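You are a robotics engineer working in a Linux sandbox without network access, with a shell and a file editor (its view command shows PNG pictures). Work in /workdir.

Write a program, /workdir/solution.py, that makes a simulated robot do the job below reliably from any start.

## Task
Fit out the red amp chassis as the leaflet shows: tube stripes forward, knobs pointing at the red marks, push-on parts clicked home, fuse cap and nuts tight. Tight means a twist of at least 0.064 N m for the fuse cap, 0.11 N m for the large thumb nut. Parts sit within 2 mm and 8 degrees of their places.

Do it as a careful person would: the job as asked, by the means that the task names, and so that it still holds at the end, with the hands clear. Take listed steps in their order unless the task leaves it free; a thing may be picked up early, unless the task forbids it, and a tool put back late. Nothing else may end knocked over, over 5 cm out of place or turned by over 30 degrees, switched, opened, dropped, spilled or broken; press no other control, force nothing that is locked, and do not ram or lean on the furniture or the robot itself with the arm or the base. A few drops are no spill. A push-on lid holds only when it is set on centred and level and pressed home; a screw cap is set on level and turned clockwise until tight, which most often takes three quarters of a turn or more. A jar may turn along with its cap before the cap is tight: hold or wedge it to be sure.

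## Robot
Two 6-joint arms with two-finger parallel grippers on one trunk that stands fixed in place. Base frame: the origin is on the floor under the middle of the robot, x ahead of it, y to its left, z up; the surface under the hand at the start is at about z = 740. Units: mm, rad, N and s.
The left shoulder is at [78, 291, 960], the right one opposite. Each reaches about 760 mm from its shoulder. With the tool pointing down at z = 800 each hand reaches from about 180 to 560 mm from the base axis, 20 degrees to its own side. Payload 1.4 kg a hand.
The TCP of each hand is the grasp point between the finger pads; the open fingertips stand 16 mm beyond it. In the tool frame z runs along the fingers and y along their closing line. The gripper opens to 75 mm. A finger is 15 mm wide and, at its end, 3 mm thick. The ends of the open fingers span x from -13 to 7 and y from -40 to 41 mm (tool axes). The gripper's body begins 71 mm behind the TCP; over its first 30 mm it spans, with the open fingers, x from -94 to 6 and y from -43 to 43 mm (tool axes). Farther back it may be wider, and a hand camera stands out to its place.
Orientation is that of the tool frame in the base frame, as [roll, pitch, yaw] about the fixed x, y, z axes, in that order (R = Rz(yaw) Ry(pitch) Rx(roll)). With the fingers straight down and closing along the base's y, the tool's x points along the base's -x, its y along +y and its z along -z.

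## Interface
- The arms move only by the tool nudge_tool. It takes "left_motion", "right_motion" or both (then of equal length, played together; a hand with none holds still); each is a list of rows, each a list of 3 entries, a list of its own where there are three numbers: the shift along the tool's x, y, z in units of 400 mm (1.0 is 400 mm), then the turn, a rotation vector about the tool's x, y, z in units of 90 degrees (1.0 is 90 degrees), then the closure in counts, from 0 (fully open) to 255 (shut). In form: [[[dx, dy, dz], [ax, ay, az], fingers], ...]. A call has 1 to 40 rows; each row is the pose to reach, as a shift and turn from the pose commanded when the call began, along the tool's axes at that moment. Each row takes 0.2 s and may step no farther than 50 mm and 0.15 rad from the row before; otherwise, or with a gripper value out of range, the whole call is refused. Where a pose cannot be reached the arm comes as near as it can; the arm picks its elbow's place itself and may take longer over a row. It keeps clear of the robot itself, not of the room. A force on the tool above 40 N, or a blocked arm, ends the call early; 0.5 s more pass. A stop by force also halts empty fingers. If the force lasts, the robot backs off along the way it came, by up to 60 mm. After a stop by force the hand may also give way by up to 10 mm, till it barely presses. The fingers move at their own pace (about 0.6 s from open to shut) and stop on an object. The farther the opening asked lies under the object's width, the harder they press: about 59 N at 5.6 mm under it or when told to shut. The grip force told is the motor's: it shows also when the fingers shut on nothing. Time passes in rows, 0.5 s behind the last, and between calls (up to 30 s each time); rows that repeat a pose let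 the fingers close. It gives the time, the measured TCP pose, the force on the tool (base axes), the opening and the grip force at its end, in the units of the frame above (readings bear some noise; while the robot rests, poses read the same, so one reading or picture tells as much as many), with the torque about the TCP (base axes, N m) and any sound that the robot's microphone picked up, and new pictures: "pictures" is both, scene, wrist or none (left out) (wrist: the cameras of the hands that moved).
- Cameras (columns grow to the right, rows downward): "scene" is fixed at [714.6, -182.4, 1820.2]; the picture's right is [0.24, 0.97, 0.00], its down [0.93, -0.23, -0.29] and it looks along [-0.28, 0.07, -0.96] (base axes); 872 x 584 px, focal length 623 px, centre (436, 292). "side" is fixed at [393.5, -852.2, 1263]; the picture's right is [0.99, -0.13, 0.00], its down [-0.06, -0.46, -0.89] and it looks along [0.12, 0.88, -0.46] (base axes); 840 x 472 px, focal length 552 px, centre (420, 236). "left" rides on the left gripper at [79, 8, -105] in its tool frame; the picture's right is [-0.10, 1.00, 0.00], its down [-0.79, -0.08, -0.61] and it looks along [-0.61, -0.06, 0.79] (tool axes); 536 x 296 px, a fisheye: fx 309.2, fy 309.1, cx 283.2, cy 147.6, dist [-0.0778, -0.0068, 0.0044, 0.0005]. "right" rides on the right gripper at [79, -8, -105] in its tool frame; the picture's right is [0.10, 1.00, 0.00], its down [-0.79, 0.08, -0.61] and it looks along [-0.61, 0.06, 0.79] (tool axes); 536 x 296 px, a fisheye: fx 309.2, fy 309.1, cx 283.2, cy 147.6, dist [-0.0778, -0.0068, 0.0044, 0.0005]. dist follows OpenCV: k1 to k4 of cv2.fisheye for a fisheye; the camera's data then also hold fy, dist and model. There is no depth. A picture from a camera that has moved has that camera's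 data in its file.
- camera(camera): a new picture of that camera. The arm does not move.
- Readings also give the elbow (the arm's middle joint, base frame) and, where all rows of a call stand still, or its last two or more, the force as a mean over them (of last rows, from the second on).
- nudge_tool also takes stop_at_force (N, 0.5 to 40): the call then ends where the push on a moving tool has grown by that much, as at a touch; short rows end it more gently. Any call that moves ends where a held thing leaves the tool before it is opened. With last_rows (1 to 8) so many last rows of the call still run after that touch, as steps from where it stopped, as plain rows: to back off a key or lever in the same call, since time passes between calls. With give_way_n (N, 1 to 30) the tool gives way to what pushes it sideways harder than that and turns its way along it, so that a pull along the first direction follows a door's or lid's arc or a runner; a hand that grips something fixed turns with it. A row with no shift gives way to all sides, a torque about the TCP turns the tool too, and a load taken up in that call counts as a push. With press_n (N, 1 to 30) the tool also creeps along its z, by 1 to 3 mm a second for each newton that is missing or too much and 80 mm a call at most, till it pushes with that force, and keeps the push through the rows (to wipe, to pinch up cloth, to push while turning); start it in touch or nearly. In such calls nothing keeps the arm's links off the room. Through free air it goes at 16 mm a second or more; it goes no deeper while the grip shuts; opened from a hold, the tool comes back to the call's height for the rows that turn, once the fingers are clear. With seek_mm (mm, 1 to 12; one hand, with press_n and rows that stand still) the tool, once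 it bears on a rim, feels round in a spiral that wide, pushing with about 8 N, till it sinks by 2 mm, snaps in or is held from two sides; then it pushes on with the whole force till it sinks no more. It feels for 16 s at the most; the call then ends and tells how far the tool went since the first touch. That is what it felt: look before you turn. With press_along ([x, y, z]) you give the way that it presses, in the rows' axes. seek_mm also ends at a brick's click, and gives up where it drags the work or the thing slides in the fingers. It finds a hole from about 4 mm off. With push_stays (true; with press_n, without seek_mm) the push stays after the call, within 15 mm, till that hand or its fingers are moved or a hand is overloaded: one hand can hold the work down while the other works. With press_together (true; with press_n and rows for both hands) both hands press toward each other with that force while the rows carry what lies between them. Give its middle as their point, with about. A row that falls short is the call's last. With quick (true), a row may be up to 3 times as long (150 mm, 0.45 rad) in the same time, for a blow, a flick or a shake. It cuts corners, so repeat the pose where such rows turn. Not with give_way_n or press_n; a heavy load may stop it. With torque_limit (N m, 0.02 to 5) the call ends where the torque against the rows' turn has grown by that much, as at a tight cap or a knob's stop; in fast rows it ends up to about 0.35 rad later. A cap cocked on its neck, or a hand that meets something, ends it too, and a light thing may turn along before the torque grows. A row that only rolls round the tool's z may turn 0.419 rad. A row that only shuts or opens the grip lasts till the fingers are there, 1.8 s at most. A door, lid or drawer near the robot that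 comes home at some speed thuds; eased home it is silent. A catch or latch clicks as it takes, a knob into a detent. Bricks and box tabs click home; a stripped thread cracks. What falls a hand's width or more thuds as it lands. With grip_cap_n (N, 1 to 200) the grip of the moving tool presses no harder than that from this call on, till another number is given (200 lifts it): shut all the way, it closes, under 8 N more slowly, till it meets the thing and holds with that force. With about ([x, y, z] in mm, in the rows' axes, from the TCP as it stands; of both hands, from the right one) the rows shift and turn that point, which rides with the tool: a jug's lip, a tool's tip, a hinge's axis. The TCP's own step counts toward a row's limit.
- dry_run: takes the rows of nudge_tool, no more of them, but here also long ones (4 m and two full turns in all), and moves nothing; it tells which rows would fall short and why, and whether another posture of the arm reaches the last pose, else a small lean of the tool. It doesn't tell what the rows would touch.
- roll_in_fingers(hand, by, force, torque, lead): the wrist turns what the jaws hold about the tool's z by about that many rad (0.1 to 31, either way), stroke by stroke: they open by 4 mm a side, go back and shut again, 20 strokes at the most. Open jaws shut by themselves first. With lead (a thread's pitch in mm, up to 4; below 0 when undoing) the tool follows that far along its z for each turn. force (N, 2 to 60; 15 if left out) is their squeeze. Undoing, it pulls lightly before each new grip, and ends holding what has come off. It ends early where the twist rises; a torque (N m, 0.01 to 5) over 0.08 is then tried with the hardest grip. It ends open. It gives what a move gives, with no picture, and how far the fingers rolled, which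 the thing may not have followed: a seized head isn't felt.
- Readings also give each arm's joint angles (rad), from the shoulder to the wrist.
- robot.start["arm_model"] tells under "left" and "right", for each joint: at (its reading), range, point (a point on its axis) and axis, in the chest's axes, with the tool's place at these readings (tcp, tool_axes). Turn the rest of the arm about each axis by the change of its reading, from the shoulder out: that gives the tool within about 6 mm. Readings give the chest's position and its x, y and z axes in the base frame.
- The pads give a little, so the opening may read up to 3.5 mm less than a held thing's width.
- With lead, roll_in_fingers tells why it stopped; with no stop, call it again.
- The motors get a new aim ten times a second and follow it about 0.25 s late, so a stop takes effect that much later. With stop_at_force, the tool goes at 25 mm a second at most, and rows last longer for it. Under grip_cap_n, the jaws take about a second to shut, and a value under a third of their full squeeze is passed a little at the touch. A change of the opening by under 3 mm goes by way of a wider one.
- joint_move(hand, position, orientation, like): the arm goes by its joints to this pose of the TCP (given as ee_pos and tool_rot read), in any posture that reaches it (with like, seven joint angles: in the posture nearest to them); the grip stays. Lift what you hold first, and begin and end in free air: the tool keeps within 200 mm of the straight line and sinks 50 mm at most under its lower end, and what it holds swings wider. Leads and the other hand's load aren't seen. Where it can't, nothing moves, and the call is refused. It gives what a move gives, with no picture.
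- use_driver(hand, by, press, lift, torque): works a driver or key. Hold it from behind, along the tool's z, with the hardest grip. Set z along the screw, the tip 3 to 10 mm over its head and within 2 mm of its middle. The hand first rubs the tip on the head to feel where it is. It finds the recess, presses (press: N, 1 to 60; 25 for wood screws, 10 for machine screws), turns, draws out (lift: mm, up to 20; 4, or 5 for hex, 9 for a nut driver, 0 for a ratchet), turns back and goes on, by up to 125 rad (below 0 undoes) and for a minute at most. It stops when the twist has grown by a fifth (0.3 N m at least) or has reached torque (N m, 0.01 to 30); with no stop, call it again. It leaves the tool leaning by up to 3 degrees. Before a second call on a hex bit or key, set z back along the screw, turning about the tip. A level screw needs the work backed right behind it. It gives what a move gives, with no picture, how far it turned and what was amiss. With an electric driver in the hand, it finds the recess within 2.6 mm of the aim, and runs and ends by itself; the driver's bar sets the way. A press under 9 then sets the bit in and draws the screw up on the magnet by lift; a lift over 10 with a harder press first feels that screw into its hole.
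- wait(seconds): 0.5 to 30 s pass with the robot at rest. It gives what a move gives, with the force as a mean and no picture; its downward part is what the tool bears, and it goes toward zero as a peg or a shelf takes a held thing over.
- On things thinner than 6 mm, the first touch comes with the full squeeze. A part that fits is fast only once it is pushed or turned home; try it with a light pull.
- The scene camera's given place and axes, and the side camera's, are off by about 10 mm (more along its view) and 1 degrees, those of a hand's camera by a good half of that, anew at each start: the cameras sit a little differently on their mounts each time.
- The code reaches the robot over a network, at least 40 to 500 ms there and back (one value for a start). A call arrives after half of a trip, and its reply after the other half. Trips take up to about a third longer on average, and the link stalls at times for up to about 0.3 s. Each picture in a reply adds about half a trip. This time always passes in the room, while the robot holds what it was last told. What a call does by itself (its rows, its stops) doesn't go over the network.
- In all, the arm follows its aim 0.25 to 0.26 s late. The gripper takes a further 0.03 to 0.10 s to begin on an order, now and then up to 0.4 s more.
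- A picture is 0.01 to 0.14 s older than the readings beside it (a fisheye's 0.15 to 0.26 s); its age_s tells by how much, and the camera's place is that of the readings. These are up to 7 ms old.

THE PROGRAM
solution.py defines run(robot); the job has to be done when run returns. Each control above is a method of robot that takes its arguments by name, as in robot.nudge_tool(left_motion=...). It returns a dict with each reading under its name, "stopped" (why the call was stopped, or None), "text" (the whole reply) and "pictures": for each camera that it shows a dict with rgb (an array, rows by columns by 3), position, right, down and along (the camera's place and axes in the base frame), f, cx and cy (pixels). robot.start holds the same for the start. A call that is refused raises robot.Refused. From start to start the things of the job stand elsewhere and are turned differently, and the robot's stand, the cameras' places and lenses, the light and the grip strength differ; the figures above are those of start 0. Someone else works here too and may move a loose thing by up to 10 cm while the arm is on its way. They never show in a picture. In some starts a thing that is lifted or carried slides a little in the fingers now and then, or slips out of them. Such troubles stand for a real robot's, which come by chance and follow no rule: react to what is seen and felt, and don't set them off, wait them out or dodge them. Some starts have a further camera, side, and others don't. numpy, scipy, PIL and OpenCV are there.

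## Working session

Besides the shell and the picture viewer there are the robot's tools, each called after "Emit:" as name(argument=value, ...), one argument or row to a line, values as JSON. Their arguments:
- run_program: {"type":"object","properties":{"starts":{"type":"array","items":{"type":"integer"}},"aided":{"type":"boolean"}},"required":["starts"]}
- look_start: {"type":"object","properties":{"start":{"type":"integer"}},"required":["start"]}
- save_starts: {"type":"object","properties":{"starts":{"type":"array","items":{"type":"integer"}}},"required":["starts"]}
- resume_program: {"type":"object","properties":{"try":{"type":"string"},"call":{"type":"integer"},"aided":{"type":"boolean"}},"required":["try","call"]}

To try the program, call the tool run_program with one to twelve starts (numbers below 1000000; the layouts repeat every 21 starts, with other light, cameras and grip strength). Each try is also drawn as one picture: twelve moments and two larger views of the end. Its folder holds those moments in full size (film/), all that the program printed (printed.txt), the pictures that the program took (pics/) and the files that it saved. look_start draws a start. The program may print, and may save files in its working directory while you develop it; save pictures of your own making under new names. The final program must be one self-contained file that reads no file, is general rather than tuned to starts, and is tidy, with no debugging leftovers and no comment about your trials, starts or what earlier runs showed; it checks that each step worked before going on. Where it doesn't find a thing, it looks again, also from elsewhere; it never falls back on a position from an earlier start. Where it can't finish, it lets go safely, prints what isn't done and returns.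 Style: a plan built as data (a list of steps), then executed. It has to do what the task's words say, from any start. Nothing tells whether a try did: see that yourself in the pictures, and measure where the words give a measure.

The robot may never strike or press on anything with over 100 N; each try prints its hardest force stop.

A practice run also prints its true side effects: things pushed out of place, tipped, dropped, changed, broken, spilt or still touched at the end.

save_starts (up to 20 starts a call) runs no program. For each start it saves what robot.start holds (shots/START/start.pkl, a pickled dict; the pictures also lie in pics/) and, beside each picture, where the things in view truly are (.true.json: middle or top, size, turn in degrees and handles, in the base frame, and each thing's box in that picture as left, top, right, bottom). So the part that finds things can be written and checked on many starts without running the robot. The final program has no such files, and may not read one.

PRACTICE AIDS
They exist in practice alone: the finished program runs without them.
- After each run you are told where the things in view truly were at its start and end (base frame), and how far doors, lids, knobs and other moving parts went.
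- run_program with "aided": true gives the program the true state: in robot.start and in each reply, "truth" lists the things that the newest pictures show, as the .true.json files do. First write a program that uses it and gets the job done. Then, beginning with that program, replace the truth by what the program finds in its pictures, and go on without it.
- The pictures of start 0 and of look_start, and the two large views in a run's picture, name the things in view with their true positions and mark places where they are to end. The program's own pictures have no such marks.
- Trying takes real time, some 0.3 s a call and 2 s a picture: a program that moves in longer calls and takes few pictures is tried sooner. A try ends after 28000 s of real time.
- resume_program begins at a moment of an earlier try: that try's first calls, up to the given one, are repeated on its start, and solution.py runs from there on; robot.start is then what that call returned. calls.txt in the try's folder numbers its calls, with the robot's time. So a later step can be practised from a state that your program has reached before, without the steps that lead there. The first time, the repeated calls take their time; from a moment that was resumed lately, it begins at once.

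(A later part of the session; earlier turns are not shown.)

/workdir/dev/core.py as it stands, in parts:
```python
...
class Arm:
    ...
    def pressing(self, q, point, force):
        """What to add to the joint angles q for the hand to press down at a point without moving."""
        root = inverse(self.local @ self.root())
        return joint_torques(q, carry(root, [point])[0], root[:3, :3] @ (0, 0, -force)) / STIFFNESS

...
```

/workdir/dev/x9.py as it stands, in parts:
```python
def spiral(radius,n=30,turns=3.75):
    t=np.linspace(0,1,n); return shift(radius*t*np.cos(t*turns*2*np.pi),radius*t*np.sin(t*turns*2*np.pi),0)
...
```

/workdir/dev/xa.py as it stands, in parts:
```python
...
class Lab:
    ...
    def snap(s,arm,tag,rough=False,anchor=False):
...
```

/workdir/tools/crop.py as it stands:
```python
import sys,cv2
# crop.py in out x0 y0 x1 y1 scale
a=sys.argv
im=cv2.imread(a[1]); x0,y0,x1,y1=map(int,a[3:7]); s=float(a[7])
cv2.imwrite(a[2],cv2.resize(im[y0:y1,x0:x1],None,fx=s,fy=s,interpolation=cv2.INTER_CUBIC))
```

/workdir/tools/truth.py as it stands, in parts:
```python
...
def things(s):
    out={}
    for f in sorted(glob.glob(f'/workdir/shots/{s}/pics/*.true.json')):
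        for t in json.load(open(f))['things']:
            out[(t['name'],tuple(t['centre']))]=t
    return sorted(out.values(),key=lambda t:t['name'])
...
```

```bash
cd /workdir; cat dev/xa.py dev/x9.py dev/mock.py dev/dv.py tools/build.py tools/sheet.py tools/truth.py tools/lay.py tools/last.sh
```

```text
# ---- aided experiment helpers
import os, pickle, time
np.set_printoptions(suppress=True, precision=1, linewidth=200)
NAMES={'small pre':PREAMP,'black power':POWER,'brown rect':RECTIFIER,'tube shield':SHIELD,'pointer':KNOB,'ceramic':FUSE,'green pilot':JEWEL,'fuse cap':CAP,'large thumb':NUT,'tube guard':GUARD}
def kind_of(name): return next((v for k,v in NAMES.items() if name.startswith(k)),None)
def startno(): return int(re.search(r'start(\d+)',os.getcwd()).group(1))
class Logged:
    """robot wrapper that keeps every picture with the readings and the truth"""
    def __init__(s,robot): s.r=robot; s.start=robot.start; s.Refused=robot.Refused; s.log=[]; s.last=robot.start; s.tag=''; s.truth=robot.start.get('truth'); s.calls=[]
    def __getattr__(s,name):
        def call(**k):
            r=getattr(s.r,name)(**k)
            if name=='camera':
                s.truth=r.get('truth'); s.log.append(dict(cam=k['camera'],tag=s.tag,pic=r['pictures'][k['camera']],read={a:b for a,b in s.last.items() if a not in('pictures','text','truth')},truth=s.truth))
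            elif name!='dry_run': s.last=r
            return r
        return call
def look_from(arm,target,dist,yaw,pitch):
    M=pointing((0,0,0),yaw*DEG,pitch*DEG); C=M@arm.mount
    return shift(*(np.array(target)-C[:3,3]-C[:3,Z]*dist+C[:3,Y]*dist*.15))@M
class Lab:
    def __init__(s,robot):
        s.robot=Logged(robot); s.world=w=World(); s.planner=Planner(w); T=robot.start['truth']
        s.c=np.r_[[t for t in T if t['name']=='tube guard'][0]['centre'][:2],0]+(167,0,0)
        w.base=w.trunk.pose=shift(*-s.c); w.chassis.pose=shift(*(np.r_[T[0]['centre'][:2],0]-s.c)); w.chassis.cov=spread((1e-3,1e-3,.3),(.5,.5,1e-2))
        for t in T:
            if kind_of(t['name']): w.parts.append(Part(kind_of(t['name']),s.tpose(t),spread(1,1)))
        w.others.append(Body(Fixture(None,[box(230,400,-300,300,740,1050)]),np.eye(4),None))
        s.arms={h:Arm(s.robot,h,w) for h in SIDE}
    def tpose(s,t):
        k=kind_of(t['name']); return shift(*(np.array(t['centre'])-s.c))@turn(Z,(t['yaw']+90)*DEG)@turn(Y,t['tilt']*DEG*(t['tilt']>4))@shift(z=-k.height/2)
    def true(s,part):
        c=[t for t in s.robot.truth if kind_of(t['name']) is part.shape]
        return min(c,key=lambda t:length(s.tpose(t)[:3,3]-part.pose[:3,3])) if c else None
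    def save(s): pickle.dump(s.robot.log,open('log.pkl','wb'))
    def go(s,arm,pose):
        arm.local=np.eye(4); arm.bias=np.zeros(6); q=arm.solve(pose) if pose.shape==(4,4) else pose
        if arm.leeway(q)<0: raise Trouble('unreachable')
        arm.follow(s.planner.route(arm,q))
    def park(s,arm): s.go(arm,np.array([arm.side*1.3,-.1,1.8,1.3,0,0]))
    def snap(s,arm,tag,rough=False,anchor=False):
        s.robot.tag=tag; p=arm.picture(); w=s.world
        if arm.part: arm.part.pose=p.pose@inverse(arm.mount)@arm.held
        if rough: p.assume(p.pose,spread(3.5,15)); aim_roughly(p,[w.chassis,w.board],9,6)
        n=adjust(p,[w.chassis,w.board],(8,6,4,3,2,2) if rough else (5,4,3,2,2),w.hidden); good=sum(g for _,g in n)
        if good>(100 if rough else 40):
            arm.learn(p)
            if anchor: arm.anchor(p)
        s.robot.log[-1].update(M=p.pose,mount=arm.mount,n=n,c=s.c,held=arm.held,kind=arm.part and arm.part.shape.name,opening=arm.opening)
        return p,good
    def calib(s,arm):
        k=arm.side; arm.open_to(75)
        for i,(t,d,y,pi) in enumerate([((-50,90),320,0,10),((-50,60),290,-70,15),((-50,60),270,-30,30),((-40,200),300,40,10)]):
            try: s.go(arm,look_from(arm,(t[0],t[1]*k,807),d,y*k,pi))
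            except Trouble as e: print('cal',e); continue
            if i==0: s.robot.tag='mount'; arm.find_mount()
            s.snap(arm,'cal',len(arm.sightings)<3)
    def begin(s,*hands):
        for a in s.arms.values(): a.synchronise()
        for a in s.arms.values(): s.park(a)
        for h in hands:
            s.calib(s.arms[h])
            if h!=hands[-1]: s.park(s.arms[h])
    def info(s,arm,tag):
        r=arm.reading; P=(arm.pose()@arm.held) if arm.part else arm.pose()
        print(tag,'t%d'%r['time_s'],P[:3,3],'F',np.array(r[arm.hand+'_ft_force']),'o',arm.opening,*arm.sounds); arm.sounds.clear(); return P
    def show(s,arm,part,tag,anchor=True):
        p,good=s.snap(arm,tag,anchor=anchor); t=s.true(part)
        print(' ',len(s.robot.log)-1,tag,'fit%d'%good,'est',(arm.pose()@arm.held)[:3,3] if arm.part else '','true',t and (s.tpose(t)[:3,3],int(wrapped((t['yaw']+90)*DEG)/DEG),t['tilt']),*arm.sounds); arm.sounds.clear(); return t
    def pick(s,arm,part,move):
        M=part.pose@move.grasp; arm.open_to(move.width+FINGER_ROOM+2); pre=s.planner.standoff(arm,M,arm.opening)
        s.go(arm,pre); s.snap(arm,'pre '+part.shape.name,anchor=True); arm.slide(M); arm.settle(M,.7); G=arm.pose(); arm.shut(part.shape.squeeze)
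        held=inverse(G)@part.pose; held[1,3]=0 if part.shape is not GUARD else (inverse(move.grasp))[1,3]; arm.part,arm.held=part,held
        print('picked',part.shape.name,'pitch%d'%(np.arccos(-M[2,2])/DEG),'o',arm.opening,'f',arm.reading[arm.hand+'_finger_force'],'off',(inverse(M)@G)[:3,3]); arm.slide(shift(z=30)@M)
    def release(s,arm,width):
        part=arm.part; part.pose=arm.pose()@arm.held; M=arm.pose(); arm.part=arm.held=None
        arm.open_to(width+FINGER_ROOM); arm.slide(s.planner.standoff(arm,M,arm.opening))
    def bring(s,arm,part,goal,lift):
        for _ in range(4):
            m=s.planner.plan(arm,part,goal,lift); print('plan %.1f'%m.cost,m.final)
            if m.cost>=NEVER: raise Trouble('no plan')
            s.pick(arm,part,m); M=m.target@inverse(arm.held)
            if m.final: s.go(arm,shift(z=lift)@M); s.width=m.width; return m.target
            s.go(arm,shift(z=25)@M); arm.settle(shift(z=6)@M); arm.slide(shift(z=-3)@M,speed=3); s.release(arm,m.width)
            t=s.show(arm,part,'put'); part.pose=s.tpose(t)
    def nearest(s,kind,arm): return min((p for p in s.world.parts if p.shape is kind and not p.fitted and p.pose[2,2]>.99),key=lambda p:length(p.pose[:2,3]-arm.root()[:2,3]))
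def spiral(radius,n=30,turns=3.75):
    t=np.linspace(0,1,n); return shift(radius*t*np.cos(t*turns*2*np.pi),radius*t*np.sin(t*turns*2*np.pi),0)
def trial(L,arm,part,goal,top,scan=True,forces=(4,8,12,16,22,30)):
    """top: height of the part's origin above the goal when it bears on the rim"""
    lift=72 if part.shape is SHIELD else top+14; goal=L.bring(arm,part,goal,lift); H=goal@inverse(arm.held); up=lambda z,x=0,y=0: shift(x,y,z)@H
    arm.settle(up(lift)); L.show(arm,part,'hover'); arm.settle(up(lift-10)); arm.slide(up(top+4),speed=4); L.show(arm,part,'near')
    if scan:
        for x,y in [(0,0),(1.2,0),(-1.2,0),(0,1.2),(0,-1.2),(2.4,0),(-2.4,0),(0,2.4),(0,-2.4)]:
            arm.settle(up(top+3,x,y),.8); a=(inverse(goal)@arm.pose()@arm.held)[:3,3]; arm.slide(up(top-10,x,y),speed=3); b=(inverse(goal)@arm.pose()@arm.held)[:3,3]
            print('  probe',(x,y),a,'->',b,*arm.sounds); arm.sounds.clear(); arm.slide(up(top+4,x,y))
        L.show(arm,part,'after scan')
        for x,y in[(3,0),(0,3),(-2.5,-2)]:
            arm.settle(up(top+3,x,y),.8); arm.slide(up(top-5,x,y),speed=3); a=(inverse(goal)@arm.pose()@arm.held)[:3,3]
            arm.send(arm.solve(np.concatenate([spiral(8),[np.eye(4)]])@up(top-5,x,y))); print('  spiral',(x,y),a,'->',(inverse(goal)@arm.pose()@arm.held)[:3,3],*arm.sounds); arm.sounds.clear(); arm.slide(up(top+6,x,y))
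        L.show(arm,part,'after spirals')
    arm.settle(up(top+3)); arm.slide(up(top-5),speed=3); arm.send(arm.solve(np.concatenate([spiral(6),[np.eye(4)]])@up(top-5))); arm.slide(up(min(-2,top-5)),speed=3); L.info(arm,' in')
    for F in forces:
        arm.send([arm.aim]*2,arm.pressing(arm.aim,goal[:3,3],F)); snap=bool(arm.sounds); L.info(arm,' F%d'%F)
        if snap: break
    M=arm.pose(); arm.send([arm.solve(M)]*2); L.show(arm,part,'pressed',False); return goal
def done(L,arm,part):
    L.release(arm,L.width); part.fitted=True; t=L.show(arm,part,'released')
    if t: part.pose=L.tpose(t)
def run(robot):
    L=Lab(robot); n=startno()//21; at=lambda x,y,z: L.world.chassis.pose@shift(x,y,z)
    hand,jobs={1:('left',[(PREAMP,at(-10,138,810),9),(SHIELD,at(-10,138,808.5),11)]),2:('left',[(KNOB,at(-68,110,810),10),(KNOB,at(-68,50,810),10)]),
       3:('right',[(POWER,at(-10,-46,806.5),15.5),(JEWEL,at(-68,-76,808),7)]),4:('right',[(FUSE,at(-68,-136,802),23),(CAP,at(-68,-136,816),18)]),
       5:('right',[(GUARD,at(-10,-52.5,910),13),(NUT,at(-10,-153,921),12)])}[n]
    arm=L.arms[hand]
    try:
        L.begin(hand)
        for kind,goal,top in jobs:
            part=L.nearest(kind,arm); trial(L,arm,part,goal,top,forces=(4,) if kind in(FUSE,CAP,NUT,GUARD) else (4,8,12,16,22,30)); done(L,arm,part)
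    except Trouble as e: print('TROUBLE',e)
    finally: L.save()
"""kinematics-only stand-in, to catch Python errors: python3 mock.py START"""
import sys,os,pickle,runpy,copy; sys.path.insert(0,'/workdir/dev'); sys.path.insert(0,'/workdir/tools')
from core import *
from truth import things
class Robot:
    class Refused(Exception): pass
    def __init__(s,n):
        s.start=pickle.load(open(f'/workdir/shots/{n%21}/start.pkl','rb')); s.start['truth']=things(n%21); s.r={k:v for k,v in s.start.items() if k!='pictures'}; s.r['stopped']=None
        s.M={h:framed(Rotation.from_euler('xyz',s.r[h+'_tool_rot']).as_matrix(),s.r[h+'_ee_pos']) for h in SIDE}; s.n=0
    def nudge_tool(s,**k):
        for h in SIDE:
            rows=k.get(h+'_motion')
            if not rows: continue
            assert 1<=len(rows)<=40; P=np.eye(4)
            for d,a,g in rows:
                E=twist(np.r_[np.array(a)*np.pi/2,np.array(d)*400]); F=untwist(inverse(P)@E); P=E
                assert length(F[3:])<=50 and length(F[:3])<=.15 and 0<=g<=255,'row'
            s.M[h]=s.M[h]@E; s.r[h+'_ee_pos']=s.M[h][:3,3].tolist(); s.r[h+'_tool_rot']=Rotation.from_matrix(s.M[h][:3,:3]).as_euler('xyz').tolist(); s.r[h+'_opening']=75*(1-g/255); s.r['time_s']+=.7+.2*len(rows)
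            if leeway(backward(shift(*-SHOULDER[h])@s.M[h]))<-.02: print('MOCK unreachable',h,s.M[h][:3,3].round())
        return dict(s.r)
    def wait(s,**k): return dict(s.r)
    joint_move=roll_in_fingers=wait
    def camera(s,camera):
        p=dict(s.start['pictures'][camera])
        if camera in SIDE:
            C=s.M[camera]@CAMERA[camera]; p.update(position=C[:3,3],right=C[:3,0],down=C[:3,1],along=C[:3,2])
            if s.r[camera+'_opening']<70 or s.n%5: p['rgb']=p['rgb']*0+100
            s.n+=1
        return dict(pictures={camera:p},truth=s.start['truth'],text='',stopped=None)
n=int(sys.argv[1]); os.makedirs(f'/tmp/m_start{n}',exist_ok=True); os.chdir(f'/tmp/m_start{n}')
runpy.run_path('/workdir/solution.py')['run'](Robot(n))
import os; os.environ['OPENBLAS_NUM_THREADS']='1'
import sys,pickle,time,glob; sys.path.insert(0,'/workdir/tools')
from core import *
from truth import things
np.set_printoptions(suppress=True,precision=2,linewidth=200)
def draw(p,bodies,s=3,hidden=None,crop=None,flip=True,label='',gain=1.):
    im=cv2.resize(np.clip(p.rgb[:,:,::-1]*gain,0,255).astype(np.uint8),None,fx=s,fy=s,interpolation=cv2.INTER_CUBIC)
    for b in bodies:
        seen=inverse(p.pose)@b.pose; S=b.shape.outline(inverse(seen)[:3,3]); u,n,k=p.trace(S,seen); ok=p.shows(u)&(k>.1)
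        if hidden: ok&=~hidden(carry(b.pose,S[:,:3]),p.pose[:3,3],b)
        for x in (u[ok]+.5)*s-.5: cv2.circle(im,(int(x[0]*16),int(x[1]*16)),14,(0,255,0),-1,cv2.LINE_AA,4)
    if crop is not None:
        x,y,w,h=[int(v*s) for v in crop]; im=cv2.copyMakeBorder(im,h+500,h+500,w+500,w+500,0); x=int(np.clip(x,-490,im.shape[1]-2*w-510)); y=int(np.clip(y,-490,im.shape[0]-2*h-510)); im=im[y+500+h//2:y+500+h//2+h,x+500+w//2:x+500+w//2+w]
    if flip and p.fisheye is not None: im=im[::-1,::-1]
    im=np.ascontiguousarray(im); cv2.putText(im,str(label),(3,12),0,.45,(0,255,255),1); return im
def sheet(ims,cols,out='a'):
    h=max(i.shape[0] for i in ims); w=max(i.shape[1] for i in ims); M=np.zeros((-(-len(ims)//cols)*h,cols*w,3),np.uint8)
    for k,i in enumerate(ims): M[k//cols*h:k//cols*h+i.shape[0],k%cols*w:k%cols*w+i.shape[1]]=i
    cv2.imwrite(f'/workdir/v/{out}.png',M)
"""build.py [extra.py]: concatenate src/p*.py (+ an experiment) into solution.py"""
import glob,sys
parts=[open(f).read().rstrip('\n') for f in sorted(glob.glob('/workdir/src/p*.py'))]
open('/workdir/dev/core.py','w').write('\n\n\n'.join(parts)+'\n')
parts+=[open(f).read().rstrip('\n') for f in sys.argv[1:]]
open('/workdir/solution.py','w').write('\n\n\n'.join(parts)+'\n')
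import sys,cv2,numpy as np,pickle
# sheet.py log out cols scale flip idx...
L=pickle.load(open(sys.argv[1],'rb')); out,cols,s,flip=sys.argv[2],int(sys.argv[3]),float(sys.argv[4]),int(sys.argv[5])
ims=[]
for a in sys.argv[6:]:
    crop=None
    if ':' in a: a,c=a.split(':'); crop=list(map(int,c.split(',')))
    k=int(a); im=L[k]['pic']['rgb'][:,:,::-1]
    if crop: im=im[crop[1]:crop[3],crop[0]:crop[2]]
    if flip: im=im[::-1,::-1]
    im=cv2.resize(np.ascontiguousarray(im),None,fx=s,fy=s,interpolation=cv2.INTER_CUBIC if s>1 else cv2.INTER_AREA)
    cv2.putText(im,f"{k} {L[k]['tag']}",(3,14),0,0.5,(0,255,255),1); ims.append(im)
h=max(i.shape[0] for i in ims); w=max(i.shape[1] for i in ims)
rows=(len(ims)+cols-1)//cols
M=np.zeros((rows*h,cols*w,3),np.uint8)
for k,i in enumerate(ims): M[k//cols*h:k//cols*h+i.shape[0],k%cols*w:k%cols*w+i.shape[1]]=i
cv2.imwrite(out,M)
import json,glob,sys,pickle
def things(s):
    out={}
    for f in sorted(glob.glob(f'/workdir/shots/{s}/pics/*.true.json')):
        for t in json.load(open(f))['things']:
            out[(t['name'],tuple(t['centre']))]=t
    return sorted(out.values(),key=lambda t:t['name'])
if __name__=='__main__':
  for s in map(int,sys.argv[1:]):
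    st=pickle.load(open(f'/workdir/shots/{s}/start.pkl','rb'))
    print('== start',s,list(st['pictures']),st['left_ee_pos'],st['right_ee_pos'])
    for t in things(s): print('  ',t['name'][:14].ljust(14),*[int(x) for x in t['centre']],'yaw',int(t['yaw']),'tilt',t['tilt'], {k:v for k,v in t.items() if k not in('name','centre','size','yaw','tilt','foot_top_z','box')} or '')
import sys; sys.path.insert(0,'/workdir/tools')
from truth import things
SH={'black power':'P','brown rect':'R','ceramic':'f','fuse cap':'C','green pilot':'J','large thumb':'N','pointer':'K','small pre':'p','tube shield':'S','amp ch':'CH','tube guard':'G'}
def short(n): return next((v for k,v in SH.items() if n.startswith(k)),n)
if __name__=='__main__':
  for s in (map(int,sys.argv[1:]) if len(sys.argv)>1 else range(21)):
    print(s,' '.join(f"{short(t['name'])}({t['centre'][0]},{t['centre'][1]},{t['centre'][2]-740}"+(f" t{t['tilt']}y{t['yaw']}" if t['tilt']>3 else '')+')' for t in things(s) if short(t['name']) not in 'fG'))
# print the last run's output
for d in $(ls -d /workdir/runs/$1_*); do echo "== $d"; cut -c1-${2:-260} $d/printed.txt; done
```

```bash
cd /workdir; python3 tools/lay.py; ls shots/0 shots/0/pics; cat shots/0/pics/000_scene.true.json | head -c 2500
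```

```text
0 CH(510.0,-5.0,101.0) P(640.0,-160.0,15.0 t92y5.0) P(642.0,-270.0,43.0) R(496.0,-358.0,26.0 t78y144.0) C(407.0,-220.0,20.0) J(328.0,-357.0,18.0) N(290.0,-221.0,5.0) K(301.0,226.0,19.0) K(372.0,313.0,19.0) K(466.0,348.0,19.0) p(540.0,230.0,40.0) p(557.0,378.0,28.0) S(373.0,413.0,33.0) S(321.0,141.0,42.0)
1 CH(410.0,-105.0,101.0) P(511.0,-342.0,52.0) P(507.0,-423.0,52.0) R(341.0,-447.0,27.0 t87y68.0) C(290.0,-323.0,20.0) J(402.0,-492.0,9.0) N(237.0,-328.0,14.0) K(283.0,124.0,19.0) K(216.0,146.0,19.0) K(239.0,274.0,10.0) p(479.0,157.0,20.0 t90y-162.0) p(413.0,267.0,28.0) S(309.0,289.0,14.0 t90y-1.0) S(224.0,79.0,42.0)
2 CH(510.0,-55.0,101.0) P(488.0,-321.0,24.0 t92y-91.0) P(604.0,-355.0,52.0) R(431.0,-403.0,26.0 t78y-180.0) C(410.0,-290.0,20.0) J(607.0,-272.0,18.0) N(331.0,-218.0,14.0) K(377.0,179.0,19.0) K(287.0,190.0,13.0 t29y173.0) K(418.0,267.0,19.0) p(504.0,217.0,37.0) p(546.0,281.0,37.0) S(338.0,101.0,42.0) S(408.0,323.0,33.0)
3 CH(408.0,27.0,101.0) P(535.0,-219.0,43.0) P(446.0,-391.0,19.0 t101y-56.0) R(411.0,-389.0,21.0 t100y0.0) C(349.0,-204.0,20.0) J(570.0,-329.0,8.0 t49y54.0) N(247.0,-150.0,14.0) K(251.0,171.0,19.0) K(314.0,254.0,19.0) K(246.0,290.0,19.0) p(435.0,254.0,26.0 t69y-172.0) p(421.0,342.0,37.0) S(518.0,228.0,42.0) S(338.0,329.0,42.0)
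4 CH(410.0,45.0,101.0) P(460.0,-190.0,54.0) P(460.0,-265.0,54.0) R(396.0,-310.0,26.0 t82y125.0) C(331.0,-246.0,20.0) J(548.0,-157.0,9.0 t180y-13.0) N(210.0,-101.0,14.0) K(217.0,275.0,19.0) K(320.0,335.0,19.0) K(236.0,352.0,19.0) p(446.0,308.0,37.0) p(456.0,389.0,37.0) S(447.0,448.0,33.0) S(317.0,446.0,33.0)
5 CH(410.0,45.0,101.0) P(580.0,-181.0,15.0 t93y90.0) P(388.0,-224.0,24.0 t92y-130.0) R(350.0,-345.0,18.0 t87y117.0) C(312.0,-152.0,20.0) J(281.0,-111.0,18.0) N(238.0,-104.0,14.0) K(263.0,251.0,19.0) K(282.0,300.0,19.0) K(305.0,497.0,10.0) p(401.0,267.0,37.0) p(417.0,327.0,37.0) S(493.0,358.0,42.0) S(587.0,358.0,33.0)
6 CH(460.0,-55.0,101.0) P(544.0,-282.0,52.0) P(562.0,-338.0,52.0) R(415.0,-404.0,27.0 t87y-102.0) C(391.0,-263.0,20.0) J(287.0,-350.0,18.0) N(265.0,-244.0,14.0) K(350.0,168.0,19.0) K(295.0,208.0,19.0) K(317.0,350.0,10.0) p(485.0,218.0,37.0) p(485.0,347.0,28.0) S(540.0,213.0,42.0) S(431.0,349.0,33.0)
7 CH(510.0,95.0,101.0) P(597.0,-164.0,52.0) P(642.0,-241.0,43.0) R(456.0,-324.0,18.0 t87y49.0) C(450.0,-129.0,20.0) J(411.0,-297.0,9.0) N(356.0,-88.0,14.0) K(278.0,300.0,10.0) K(362.0,324.0,19.0) K(276.0,369.0,11.0 t90y-100.0) p(516.0,333.0,37.0) p(536.0,452.0,37.0) S(654.0,292.0,14.0 t90y-119.0) S(433.0,495.0,33.0)
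8 CH(560.0,-5.0,101.0) P(610.0,-240.0,54.0) P(661.0,-344.0,52.0) R(565.0,-366.0,26.0 t78y160.0) C(425.0,-276.0,20.0) J(686.0,-171.0,9.0) N(360.0,-169.0,14.0) K(366.0,215.0,19.0) K(509.0,262.0,19.0) K(420.0,373.0,11.0 t90y156.0) p(621.0,235.0,37.0) p(587.0,341.0,37.0) S(560.0,227.0,42.0) S(468.0,331.0,42.0)
9 CH(560.0,-5.0,101.0) P(693.0,-285.0,43.0) P(709.0,-324.0,16.0 t92y-109.0) R(511.0,-345.0,27.0 t87y57.0) C(437.0,-291.0,20.0) J(716.0,-298.0,8.0 t90y-25.0) N(417.0,-217.0,14.0) K(389.0,194.0,19.0) K(365.0,248.0,19.0) K(395.0,318.0,19.0) p(588.0,265.0,37.0) p(570.0,332.0,37.0) S(736.0,160.0,33.0) S(484.0,197.0,42.0)
10 CH(510.0,-5.0,101.0) P(631.0,-276.0,43.0) P(644.0,-337.0,43.0) R(588.0,-438.0,18.0 t87y121.0) C(428.0,-201.0,20.0) J(524.0,-377.0,9.0 t137y88.0) N(388.0,-185.0,14.0) K(354.0,180.0,19.0) K(424.0,207.0,19.0) K(351.0,274.0,19.0) p(582.0,195.0,19.0 t90y47.0) p(524.0,260.0,37.0) S(402.0,314.0,42.0) S(586.0,329.0,42.0)
11 CH(560.0,45.0,101.0) P(549.0,-155.0,24.0 t92y-104.0) P(681.0,-239.0,43.0) R(462.0,-228.0,27.0 t87y47.0) C(412.0,-140.0,20.0) J(455.0,-149.0,18.0) N(372.0,-146.0,14.0) K(354.0,285.0,19.0) K(482.0,332.0,19.0) K(337.0,355.0,10.0) p(540.0,322.0,19.0 t90y113.0) p(586.0,421.0,28.0) S(388.0,362.0,42.0) S(631.0,319.0,42.0)
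12 CH(510.0,45.0,101.0) P(650.0,-164.0,19.0 t101y107.0) P(504.0,-393.0,15.0 t93y88.0) R(441.0,-280.0,27.0 t86y175.0) C(397.0,-153.0,20.0) J(507.0,-420.0,8.0 t90y-32.0) N(334.0,-135.0,14.0) K(353.0,219.0,19.0) K(412.0,289.0,19.0) K(464.0,391.0,19.0) p(540.0,280.0,40.0) p(540.0,393.0,37.0) S(622.0,439.0,14.0 t90y-15.0) S(354.0,437.0,33.0)
13 CH(460.0,95.0,101.0) P(643.0,-162.0,15.0 t92y-167.0) P(498.0,-292.0,20.0 t101y174.0) R(372.0,-366.0,18.0 t87y-130.0) C(342.0,-115.0,20.0) J(260.0,-189.0,18.0) N(294.0,-126.0,14.0) K(217.0,276.0,9.0 t110y138.0) K(322.0,332.0,19.0) K(272.0,366.0,19.0) p(490.0,330.0,40.0) p(508.0,415.0,37.0) S(556.0,363.0,42.0) S(610.0,179.0,33.0)
14 CH(560.0,95.0,101.0) P(701.0,-129.0,15.0 t92y-83.0) P(610.0,-215.0,54.0) R(421.0,-194.0,27.0 t87y22.0) C(471.0,-100.0,20.0) J(665.0,-206.0,18.0) N(384.0,-48.0,14.0) K(384.0,280.0,19.0) K(473.0,362.0,19.0) K(490.0,449.0,19.0) p(619.0,324.0,37.0) p(601.0,493.0,28.0) S(436.0,267.0,42.0) S(408.0,487.0,33.0)
15 CH(510.0,-5.0,101.0) P(599.0,-251.0,52.0) P(560.0,-315.0,54.0) R(460.0,-241.0,27.0 t87y19.0) C(419.0,-219.0,20.0) J(429.0,-385.0,9.0) N(280.0,-215.0,5.0) N(350.0,-265.0,14.0) K(382.0,173.0,19.0) K(282.0,212.0,10.0) K(312.0,303.0,19.0) p(517.0,221.0,37.0) p(512.0,314.0,37.0) S(462.0,397.0,33.0) S(341.0,393.0,14.0 t90y-23.0)
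16 CH(510.0,45.0,101.0) P(652.0,-151.0,43.0) P(653.0,-242.0,43.0) R(519.0,-333.0,21.0 t102y20.0) C(453.0,-153.0,20.0) J(303.0,-273.0,18.0) N(366.0,-142.0,14.0) K(316.0,252.0,19.0) K(324.0,348.0,19.0) K(285.0,409.0,10.0) p(525.0,383.0,37.0) p(568.0,431.0,28.0) S(465.0,389.0,42.0) S(658.0,349.0,14.0 t90y-82.0)
17 CH(460.0,95.0,101.0) P(598.0,-195.0,43.0) P(472.0,-296.0,15.0 t92y131.0) R(439.0,-282.0,52.0) C(382.0,-159.0,20.0) J(401.0,-105.0,18.0) N(356.0,-104.0,14.0) K(407.0,293.0,19.0) K(216.0,325.0,9.0 t110y34.0) K(264.0,394.0,19.0) p(499.0,304.0,37.0) p(504.0,416.0,37.0) S(276.0,243.0,42.0) S(414.0,452.0,42.0)
18 CH(510.0,-105.0,101.0) P(560.0,-340.0,54.0) P(572.0,-448.0,52.0) R(509.0,-464.0,27.0 t86y-98.0) C(444.0,-352.0,20.0) J(338.0,-400.0,18.0) N(323.0,-248.0,14.0) K(372.0,111.0,19.0) K(422.0,164.0,19.0) K(322.0,299.0,10.0) p(559.0,162.0,37.0) p(512.0,247.0,37.0) S(364.0,48.0,42.0) S(504.0,185.0,42.0)
19 CH(560.0,-5.0,101.0) P(652.0,-209.0,52.0) P(610.0,-315.0,54.0) R(513.0,-341.0,28.0 t86y-124.0) C(486.0,-245.0,20.0) J(439.0,-179.0,18.0) N(330.0,-189.0,5.0) K(383.0,194.0,19.0) K(472.0,218.0,19.0) K(356.0,290.0,19.0) p(563.0,275.0,37.0) p(609.0,352.0,37.0) S(713.0,256.0,14.0 t90y2.0) S(333.0,6.0,33.0)
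20 CH(460.0,45.0,101.0) P(555.0,-162.0,52.0) P(510.0,-265.0,54.0) R(407.0,-290.0,27.0 t87y50.0) C(337.0,-232.0,20.0) J(605.0,-127.0,9.0) N(234.0,-145.0,5.0) K(377.0,275.0,19.0) K(332.0,300.0,19.0) K(265.0,342.0,19.0) p(516.0,293.0,37.0) p(528.0,332.0,37.0) S(388.0,361.0,42.0) S(468.0,449.0,33.0)
shots/0:
pics
start.pkl

shots/0/pics:
000_left.json
000_left.png
000_left.true.json
000_right.json
000_right.png
000_right.true.json
000_scene.json
000_scene.png
000_scene.true.json
000_side.json
000_side.png
000_side.true.json
{"time_s": 0.0, "things": [{"name": "amp chassis", "centre": [510.0, -5.0, 841.0], "size": [340.0, 190.0, 184.0], "yaw": -90.0, "tilt": 0, "foot_top_z": [749.0, 933.0], "box": [405, 255, 634, 414]}, {"name": "ceramic fuse", "centre": [485.0, -240.0, 765.0], "size": [6.0, 6.0, 32.0], "yaw": -90.0, "tilt": 0, "foot_top_z": [749.0, 781.0]}, {"name": "tube guard", "centre": [343.0, -5.0, 766.0], "size": [228.0, 48.0, 11.0], "yaw": -90.0, "tilt": 0, "foot_top_z": [761.0, 772.0], "box": [424, 219, 555, 274]}, {"name": "small preamp tube", "centre": [540.0, 230.0, 780.0], "size": [21.0, 21.0, 56.0], "yaw": -90.0, "tilt": 0, "foot_top_z": [752.0, 808.0], "box": [645, 309, 664, 326]}, {"name": "tube shield", "centre": [373.0, 413.0, 773.0], "size": [27.0, 27.0, 66.0], "yaw": -136.0, "tilt": 0, "foot_top_z": [740.0, 806.0], "box": [704, 193, 734, 222]}, {"name": "small preamp tube", "centre": [557.0, 378.0, 768.0], "size": [21.0, 21.0, 56.0], "yaw": 174.0, "tilt": 0, "foot_top_z": [740.0, 796.0], "box": [726, 300, 748, 317]}, {"name": "tube shield", "centre": [321.0, 141.0, 782.0], "size": [27.0, 27.0, 66.0], "yaw": -153.0, "tilt": 0, "foot_top_z": [749.0, 815.0], "box": [555, 199, 577, 228]}, {"name": "black power tube", "centre": [640.0, -160.0, 755.0], "size": [32.0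, 32.0, 85.0], "yaw": 5.0, "tilt": 92, "foot_top_z": [731.0, 779.0], "box": [420, 419, 471, 448]}, {"name": "black power tube", "centre": [642.0, -270.0, 783.0], "size": [32.0, 32.0, 85.0], "yaw": -94.0, "tilt": 0, "foot_top_z": [740.0, 826.0], "box": [368, 440, 391, 461]}, {"name": "brown rectifier tube", "centre": [496.0, -358.0, 766.0], "size": [39.0, 37.0, 105.0], "yaw": 144.0, "tilt": 78, "foot_top_z": [737.0, 794.0], "box": [283, 361, 339, 393]}, {"name": "pointer knob", "centre": [301.0, 226.0, 759.0], "size": [21.0, 30.0, 20.0], "yaw": -169.0, "tilt": 0, "foot_top_z": [749.0, 769.0], "box": [598, 190, 615, 205]}, {"name": "pointer knob", "centre": [372.0, 313.0, 759.0], "size": [21.0, 30.0, 20.0], "yaw": 98.0, "tilt": 0, "foot_top_z": [749.0, 769.0], "box": [656, 213, 671, 231]}, {"name": "pointer knob", "centre": [466.0, 348.0, 759.0], "size": [21.0, 30.0, 20.0], "yaw": -97.0, "tilt": 0, "foot_top_z": [749.0, 769.0], "box": [691, 256, 706, 274]}, {"name": "green pilot jewel", "centre": [328.0, -357.0, 758.0], "size": [17.0, 17.0, 19.0], "yaw": 44.0, "tilt": 0, "foot_top_z": [749.0, 768.0], "box": [289, 280, 300, 291]}, {"name": "fuse cap", "centre": [407.0, -220.0, 760.0], "size": [19.0, 18.0,
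```

View /workdir/start0/pics/000_scene.png

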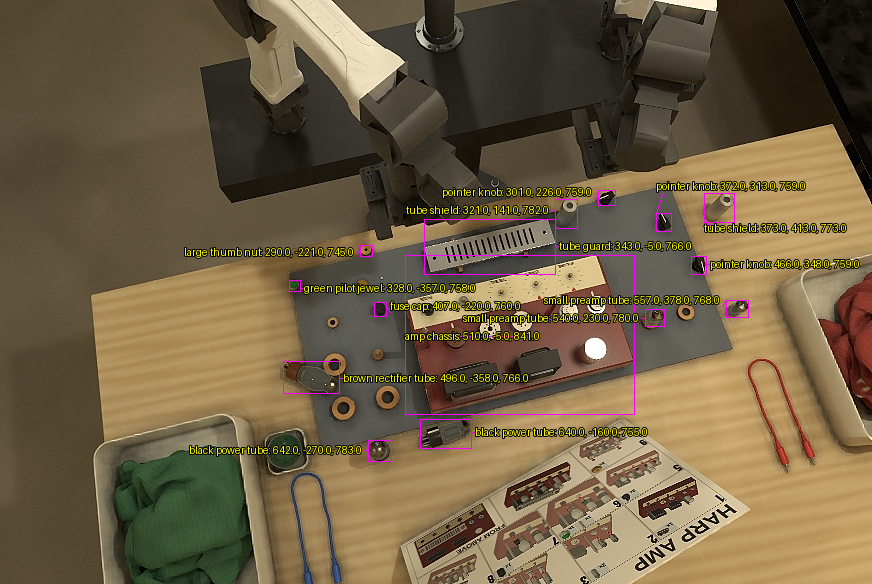

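```bash
cd /workdir; python3 - <<'E'
import sys; sys.path.insert(0,'tools')
from truth import things
import collections
c=collections.Counter()
for s in range(40):
    for t in things(s): c[t['name'],tuple(t['size'])]+=1
print(c)
for s in (0,1,2,15,19,36):
    print(s,[ (t['name'],t['centre'],t['yaw'],t['tilt']) for t in things(s) if 'nut' in t['name'] or 'guard' in t['name']])
import pickle
L=pickle.load(open('runs/009_start111/log.pkl','rb'))
print(len(L))
for i,e in enumerate(L): print(i,e['tag'],[ (t['centre']) for t in e['truth'] if 'nut' in t['name']])
E
ls runs; ls runs/009_start111
```

```text
Counter({('pointer knob', (21.0, 30.0, 20.0)): 120, ('black power tube', (32.0, 32.0, 85.0)): 80, ('small preamp tube', (21.0, 21.0, 56.0)): 80, ('tube shield', (27.0, 27.0, 66.0)): 80, ('large thumb nut', (20.0, 20.0, 11.0)): 42, ('amp chassis', (340.0, 190.0, 184.0)): 40, ('brown rectifier tube', (39.0, 37.0, 105.0)): 40, ('fuse cap', (19.0, 18.0, 23.0)): 40, ('tube guard', (228.0, 48.0, 11.0)): 40, ('ceramic fuse', (6.0, 6.0, 32.0)): 39, ('green pilot jewel', (17.0, 17.0, 19.0)): 39})
0 [('large thumb nut', [290.0, -221.0, 745.0], 106.0, 0), ('tube guard', [343.0, -5.0, 766.0], -90.0, 0)]
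1 [('large thumb nut', [237.0, -328.0, 754.0], 158.0, 0), ('tube guard', [243.0, -105.0, 766.0], -90.0, 0)]
2 [('large thumb nut', [331.0, -218.0, 754.0], -64.0, 0), ('tube guard', [343.0, -55.0, 766.0], -90.0, 0)]
15 [('large thumb nut', [280.0, -215.0, 745.0], 124.0, 0), ('large thumb nut', [350.0, -265.0, 754.0], -90.0, 0), ('tube guard', [343.0, -5.0, 766.0], -90.0, 0)]
19 [('large thumb nut', [330.0, -189.0, 745.0], 41.0, 0), ('tube guard', [393.0, -5.0, 766.0], -90.0, 0)]
36 [('large thumb nut', [280.0, -215.0, 745.0], 124.0, 0), ('tube guard', [343.0, -5.0, 766.0], -90.0, 0)]
12
0 mount [[265.0, -244.0, 754.0]]
1 cal [[265.0, -244.0, 754.0]]
2 cal [[265.0, -244.0, 754.0]]
3 cal [[265.0, -244.0, 754.0]]
4 cal [[265.0, -244.0, 754.0]]
5 pre guard [[265.0, -244.0, 754.0], [323.0, -275.0, 754.0]]
6 hover [[265.0, -244.0, 754.0], [323.0, -275.0, 754.0]]
7 near [[265.0, -244.0, 754.0], [323.0, -275.0, 754.0]]
8 after scan [[265.0, -244.0, 754.0], [323.0, -275.0, 754.0]]
9 after spirals [[265.0, -244.0, 754.0], [323.0, -275.0, 754.0]]
10 pressed [[265.0, -244.0, 754.0], [323.0, -275.0, 754.0]]
11 released [[265.0, -244.0, 754.0]]
003_start0
004_start0
005_start0
005_start4
005_start6
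006_start0
006_start21
006_start42
006_start63
007_start0
007_start21
007_start42
007_start63
008_start13
008_start4
008_start6
009_start111
009_start27
009_start48
009_start69
009_start90
calls.txt
film
film.png
log.pkl
pics
printed.txt
solution.py
```

```bash
cd /workdir
python3 tools/crop.py start0/pics/000_scene.png v/a.png 270 220 470 440 4
```

```text
(no output)
```

View /workdir/v/a.png

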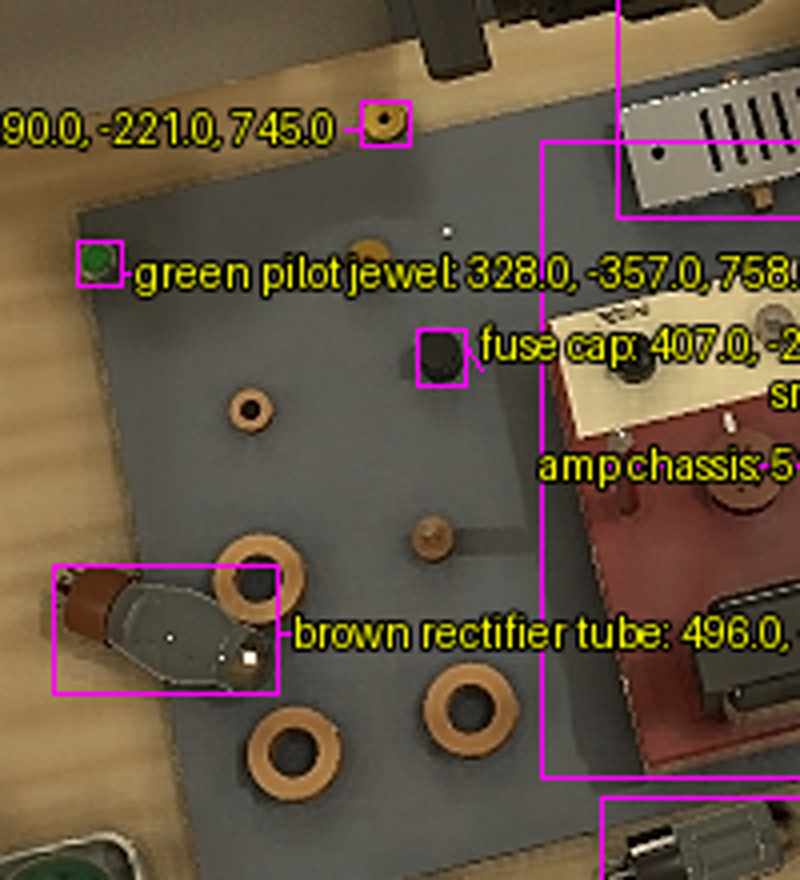

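```bash
cd /workdir; python3 - <<'E'
import pickle
for s in (69,90):
    L=pickle.load(open(f'runs/009_start{s}/log.pkl','rb'))
    print(s,[(i,e['tag']) for i,e in enumerate(L)])
E
rm -f v/a.png; python3 tools/sheet.py runs/009_start69/log.pkl v/a.png 3 2.4 1 12:170,40,400,230 13:170,40,400,230 14:170,40,400,230 16:170,40,400,230 17:170,40,400,230 18:170,40,400,230
```

```text
69 [(0, 'mount'), (1, 'cal'), (2, 'cal'), (3, 'cal'), (4, 'cal'), (5, 'pre power tube'), (6, 'hover'), (7, 'near'), (8, 'after scan'), (9, 'after spirals'), (10, 'pressed'), (11, 'released'), (12, 'pre jewel'), (13, 'hover'), (14, 'near'), (15, 'after scan'), (16, 'after spirals'), (17, 'pressed'), (18, 'released')]
90 [(0, 'mount'), (1, 'cal'), (2, 'cal'), (3, 'cal'), (4, 'cal'), (5, 'pre fuse'), (6, 'hover'), (7, 'near'), (8, 'after scan'), (9, 'after spirals'), (10, 'pressed'), (11, 'released'), (12, 'pre fuse cap'), (13, 'hover'), (14, 'near'), (15, 'after scan'), (16, 'after spirals'), (17, 'pressed'), (18, 'released')]
```

View /workdir/v/a.png

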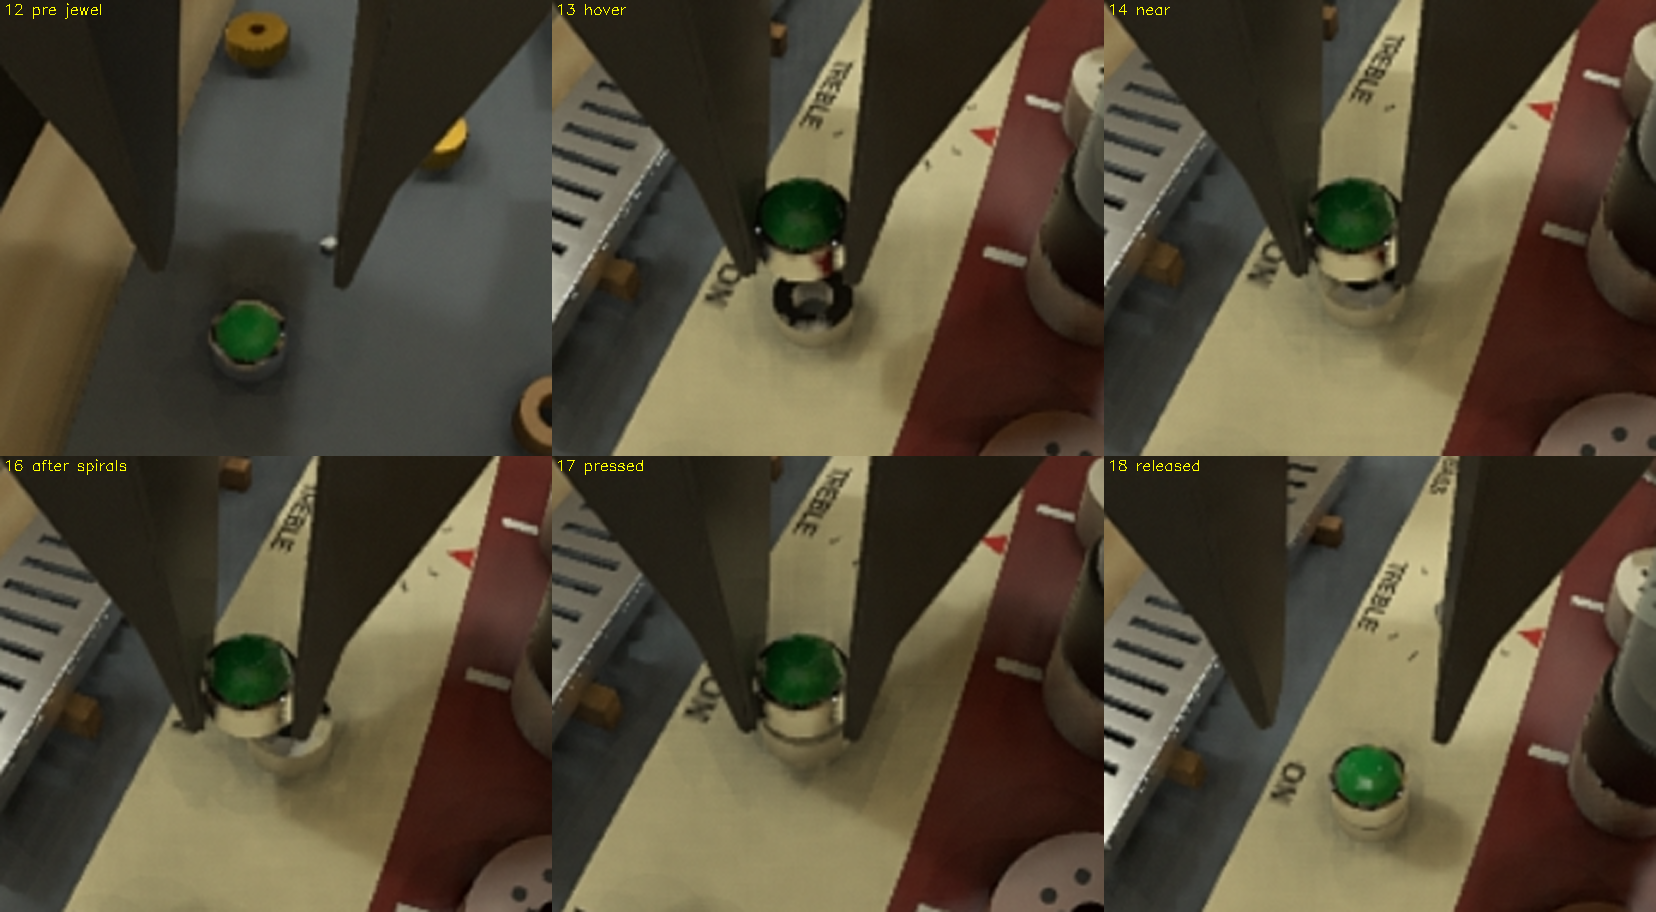

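```bash
cd /workdir; tail -n 28 runs/009_start69/printed.txt | cut -c1-160; grep -n -i "heard\|snap\|click" runs/009_start69/calls.txt | head; tail -n 3 runs/009_start69/calls.txt | cut -c1-300
rm -f v/a.png; python3 tools/sheet.py runs/009_start90/log.pkl v/a.png 3 2.4 1 5:170,40,400,230 6:170,40,400,230 11:170,40,400,230 12:170,40,400,230 13:170,40,400,230 18:170,40,400,230
```

```text
  11 released fit153 est  true (array([-10. , -46. , 806.5]), -2, 0)
plan 3.4 True
picked jewel pitch0 o 15.7 f 41.8 off [0.  0.2 0.2]
  13 hover fit119 est [-68.4 -76.8 828.9] true (array([-68. , -77. , 830.5]), 45, 0)
  14 near fit110 est [-68.3 -75.5 818.3] true (array([-68. , -77. , 819.5]), 45, 0)
  probe (0, 0) [ 1.2  0.7 10.8] -> [ 1.1 -0.4  2.1]
  probe (1.2, 0) [ 0.9 -1.  10.6] -> [ 3.9 -1.9  2.7]
  probe (-1.2, 0) [-0.5  0.4  9.8] -> [1.5 0.5 1.5]
  probe (0, 1.2) [ 1.2  0.3 10.3] -> [2.  0.3 1.7]
  probe (0, -1.2) [-1.5 -0.5  9.8] -> [ 0.8 -1.4  2.5]
  probe (2.4, 0) [ 1.9 -1.6 10. ] -> [ 3.9 -2.7  2.7]
  probe (-2.4, 0) [-1.4  1.7  9.9] -> [1.2 1.6 0.6]
  probe (0, 2.4) [ 0.5  2.2 10.1] -> [3.8 1.7 2.6]
  probe (0, -2.4) [-1.9 -1.6  9.6] -> [ 0.8 -2.   2.7]
  15 after scan fit102 est [-69.2 -79.3 814.9] true (array([-69. , -79. , 816.5]), 45, 1)
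  spiral (3, 0) [ 5.2 -2.4  5.4] -> [ 2.2 -0.6  2.2]
  spiral (0, 3) [3.7 1.7 5.8] -> [2.  0.9 3.4]
  spiral (-2.5, -2) [-1.9 -0.6  5.4] -> [-3.5  1.6  3. ]
  16 after spirals fit116 est [-73.5 -79.1 817.1] true (array([-73. , -80. , 818.5]), 45, 1)
 in t392 [-67.7 -75.5 809.9] F [-1.5  0.5  0.5] o 15.7
 F4 t393 [-67.9 -74.6 807.9] F [1.3 0.9 4.3] o 15.7
 F8 t394 [-68.3 -74.  807.3] F [-0.8  0.   7.2] o 15.7
 F12 t395 [-68.5 -74.  806.8] F [-0.2  0.8 11.3] o 15.7
 F16 t396 [-69.  -74.4 805.9] F [-2.4 -1.2 15.1] o 15.7
 F22 t397 [-69.6 -73.3 805.4] F [ 0.8  0.8 21.1] o 15.7
 F30 t398 [-71.9 -75.  802.7] F [-1.6  0.6 27.8] o 15.7
  17 pressed fit91 est [-67.8 -74.8 808. ] true (array([-68. , -75. , 810.5]), 45, 0)
  18 released fit103 est  true (array([-68. , -75. , 808.5]), 45, 0)
185 402.2 s nudge_tool
186 404.4 s nudge_tool
187 404.5 s camera
```

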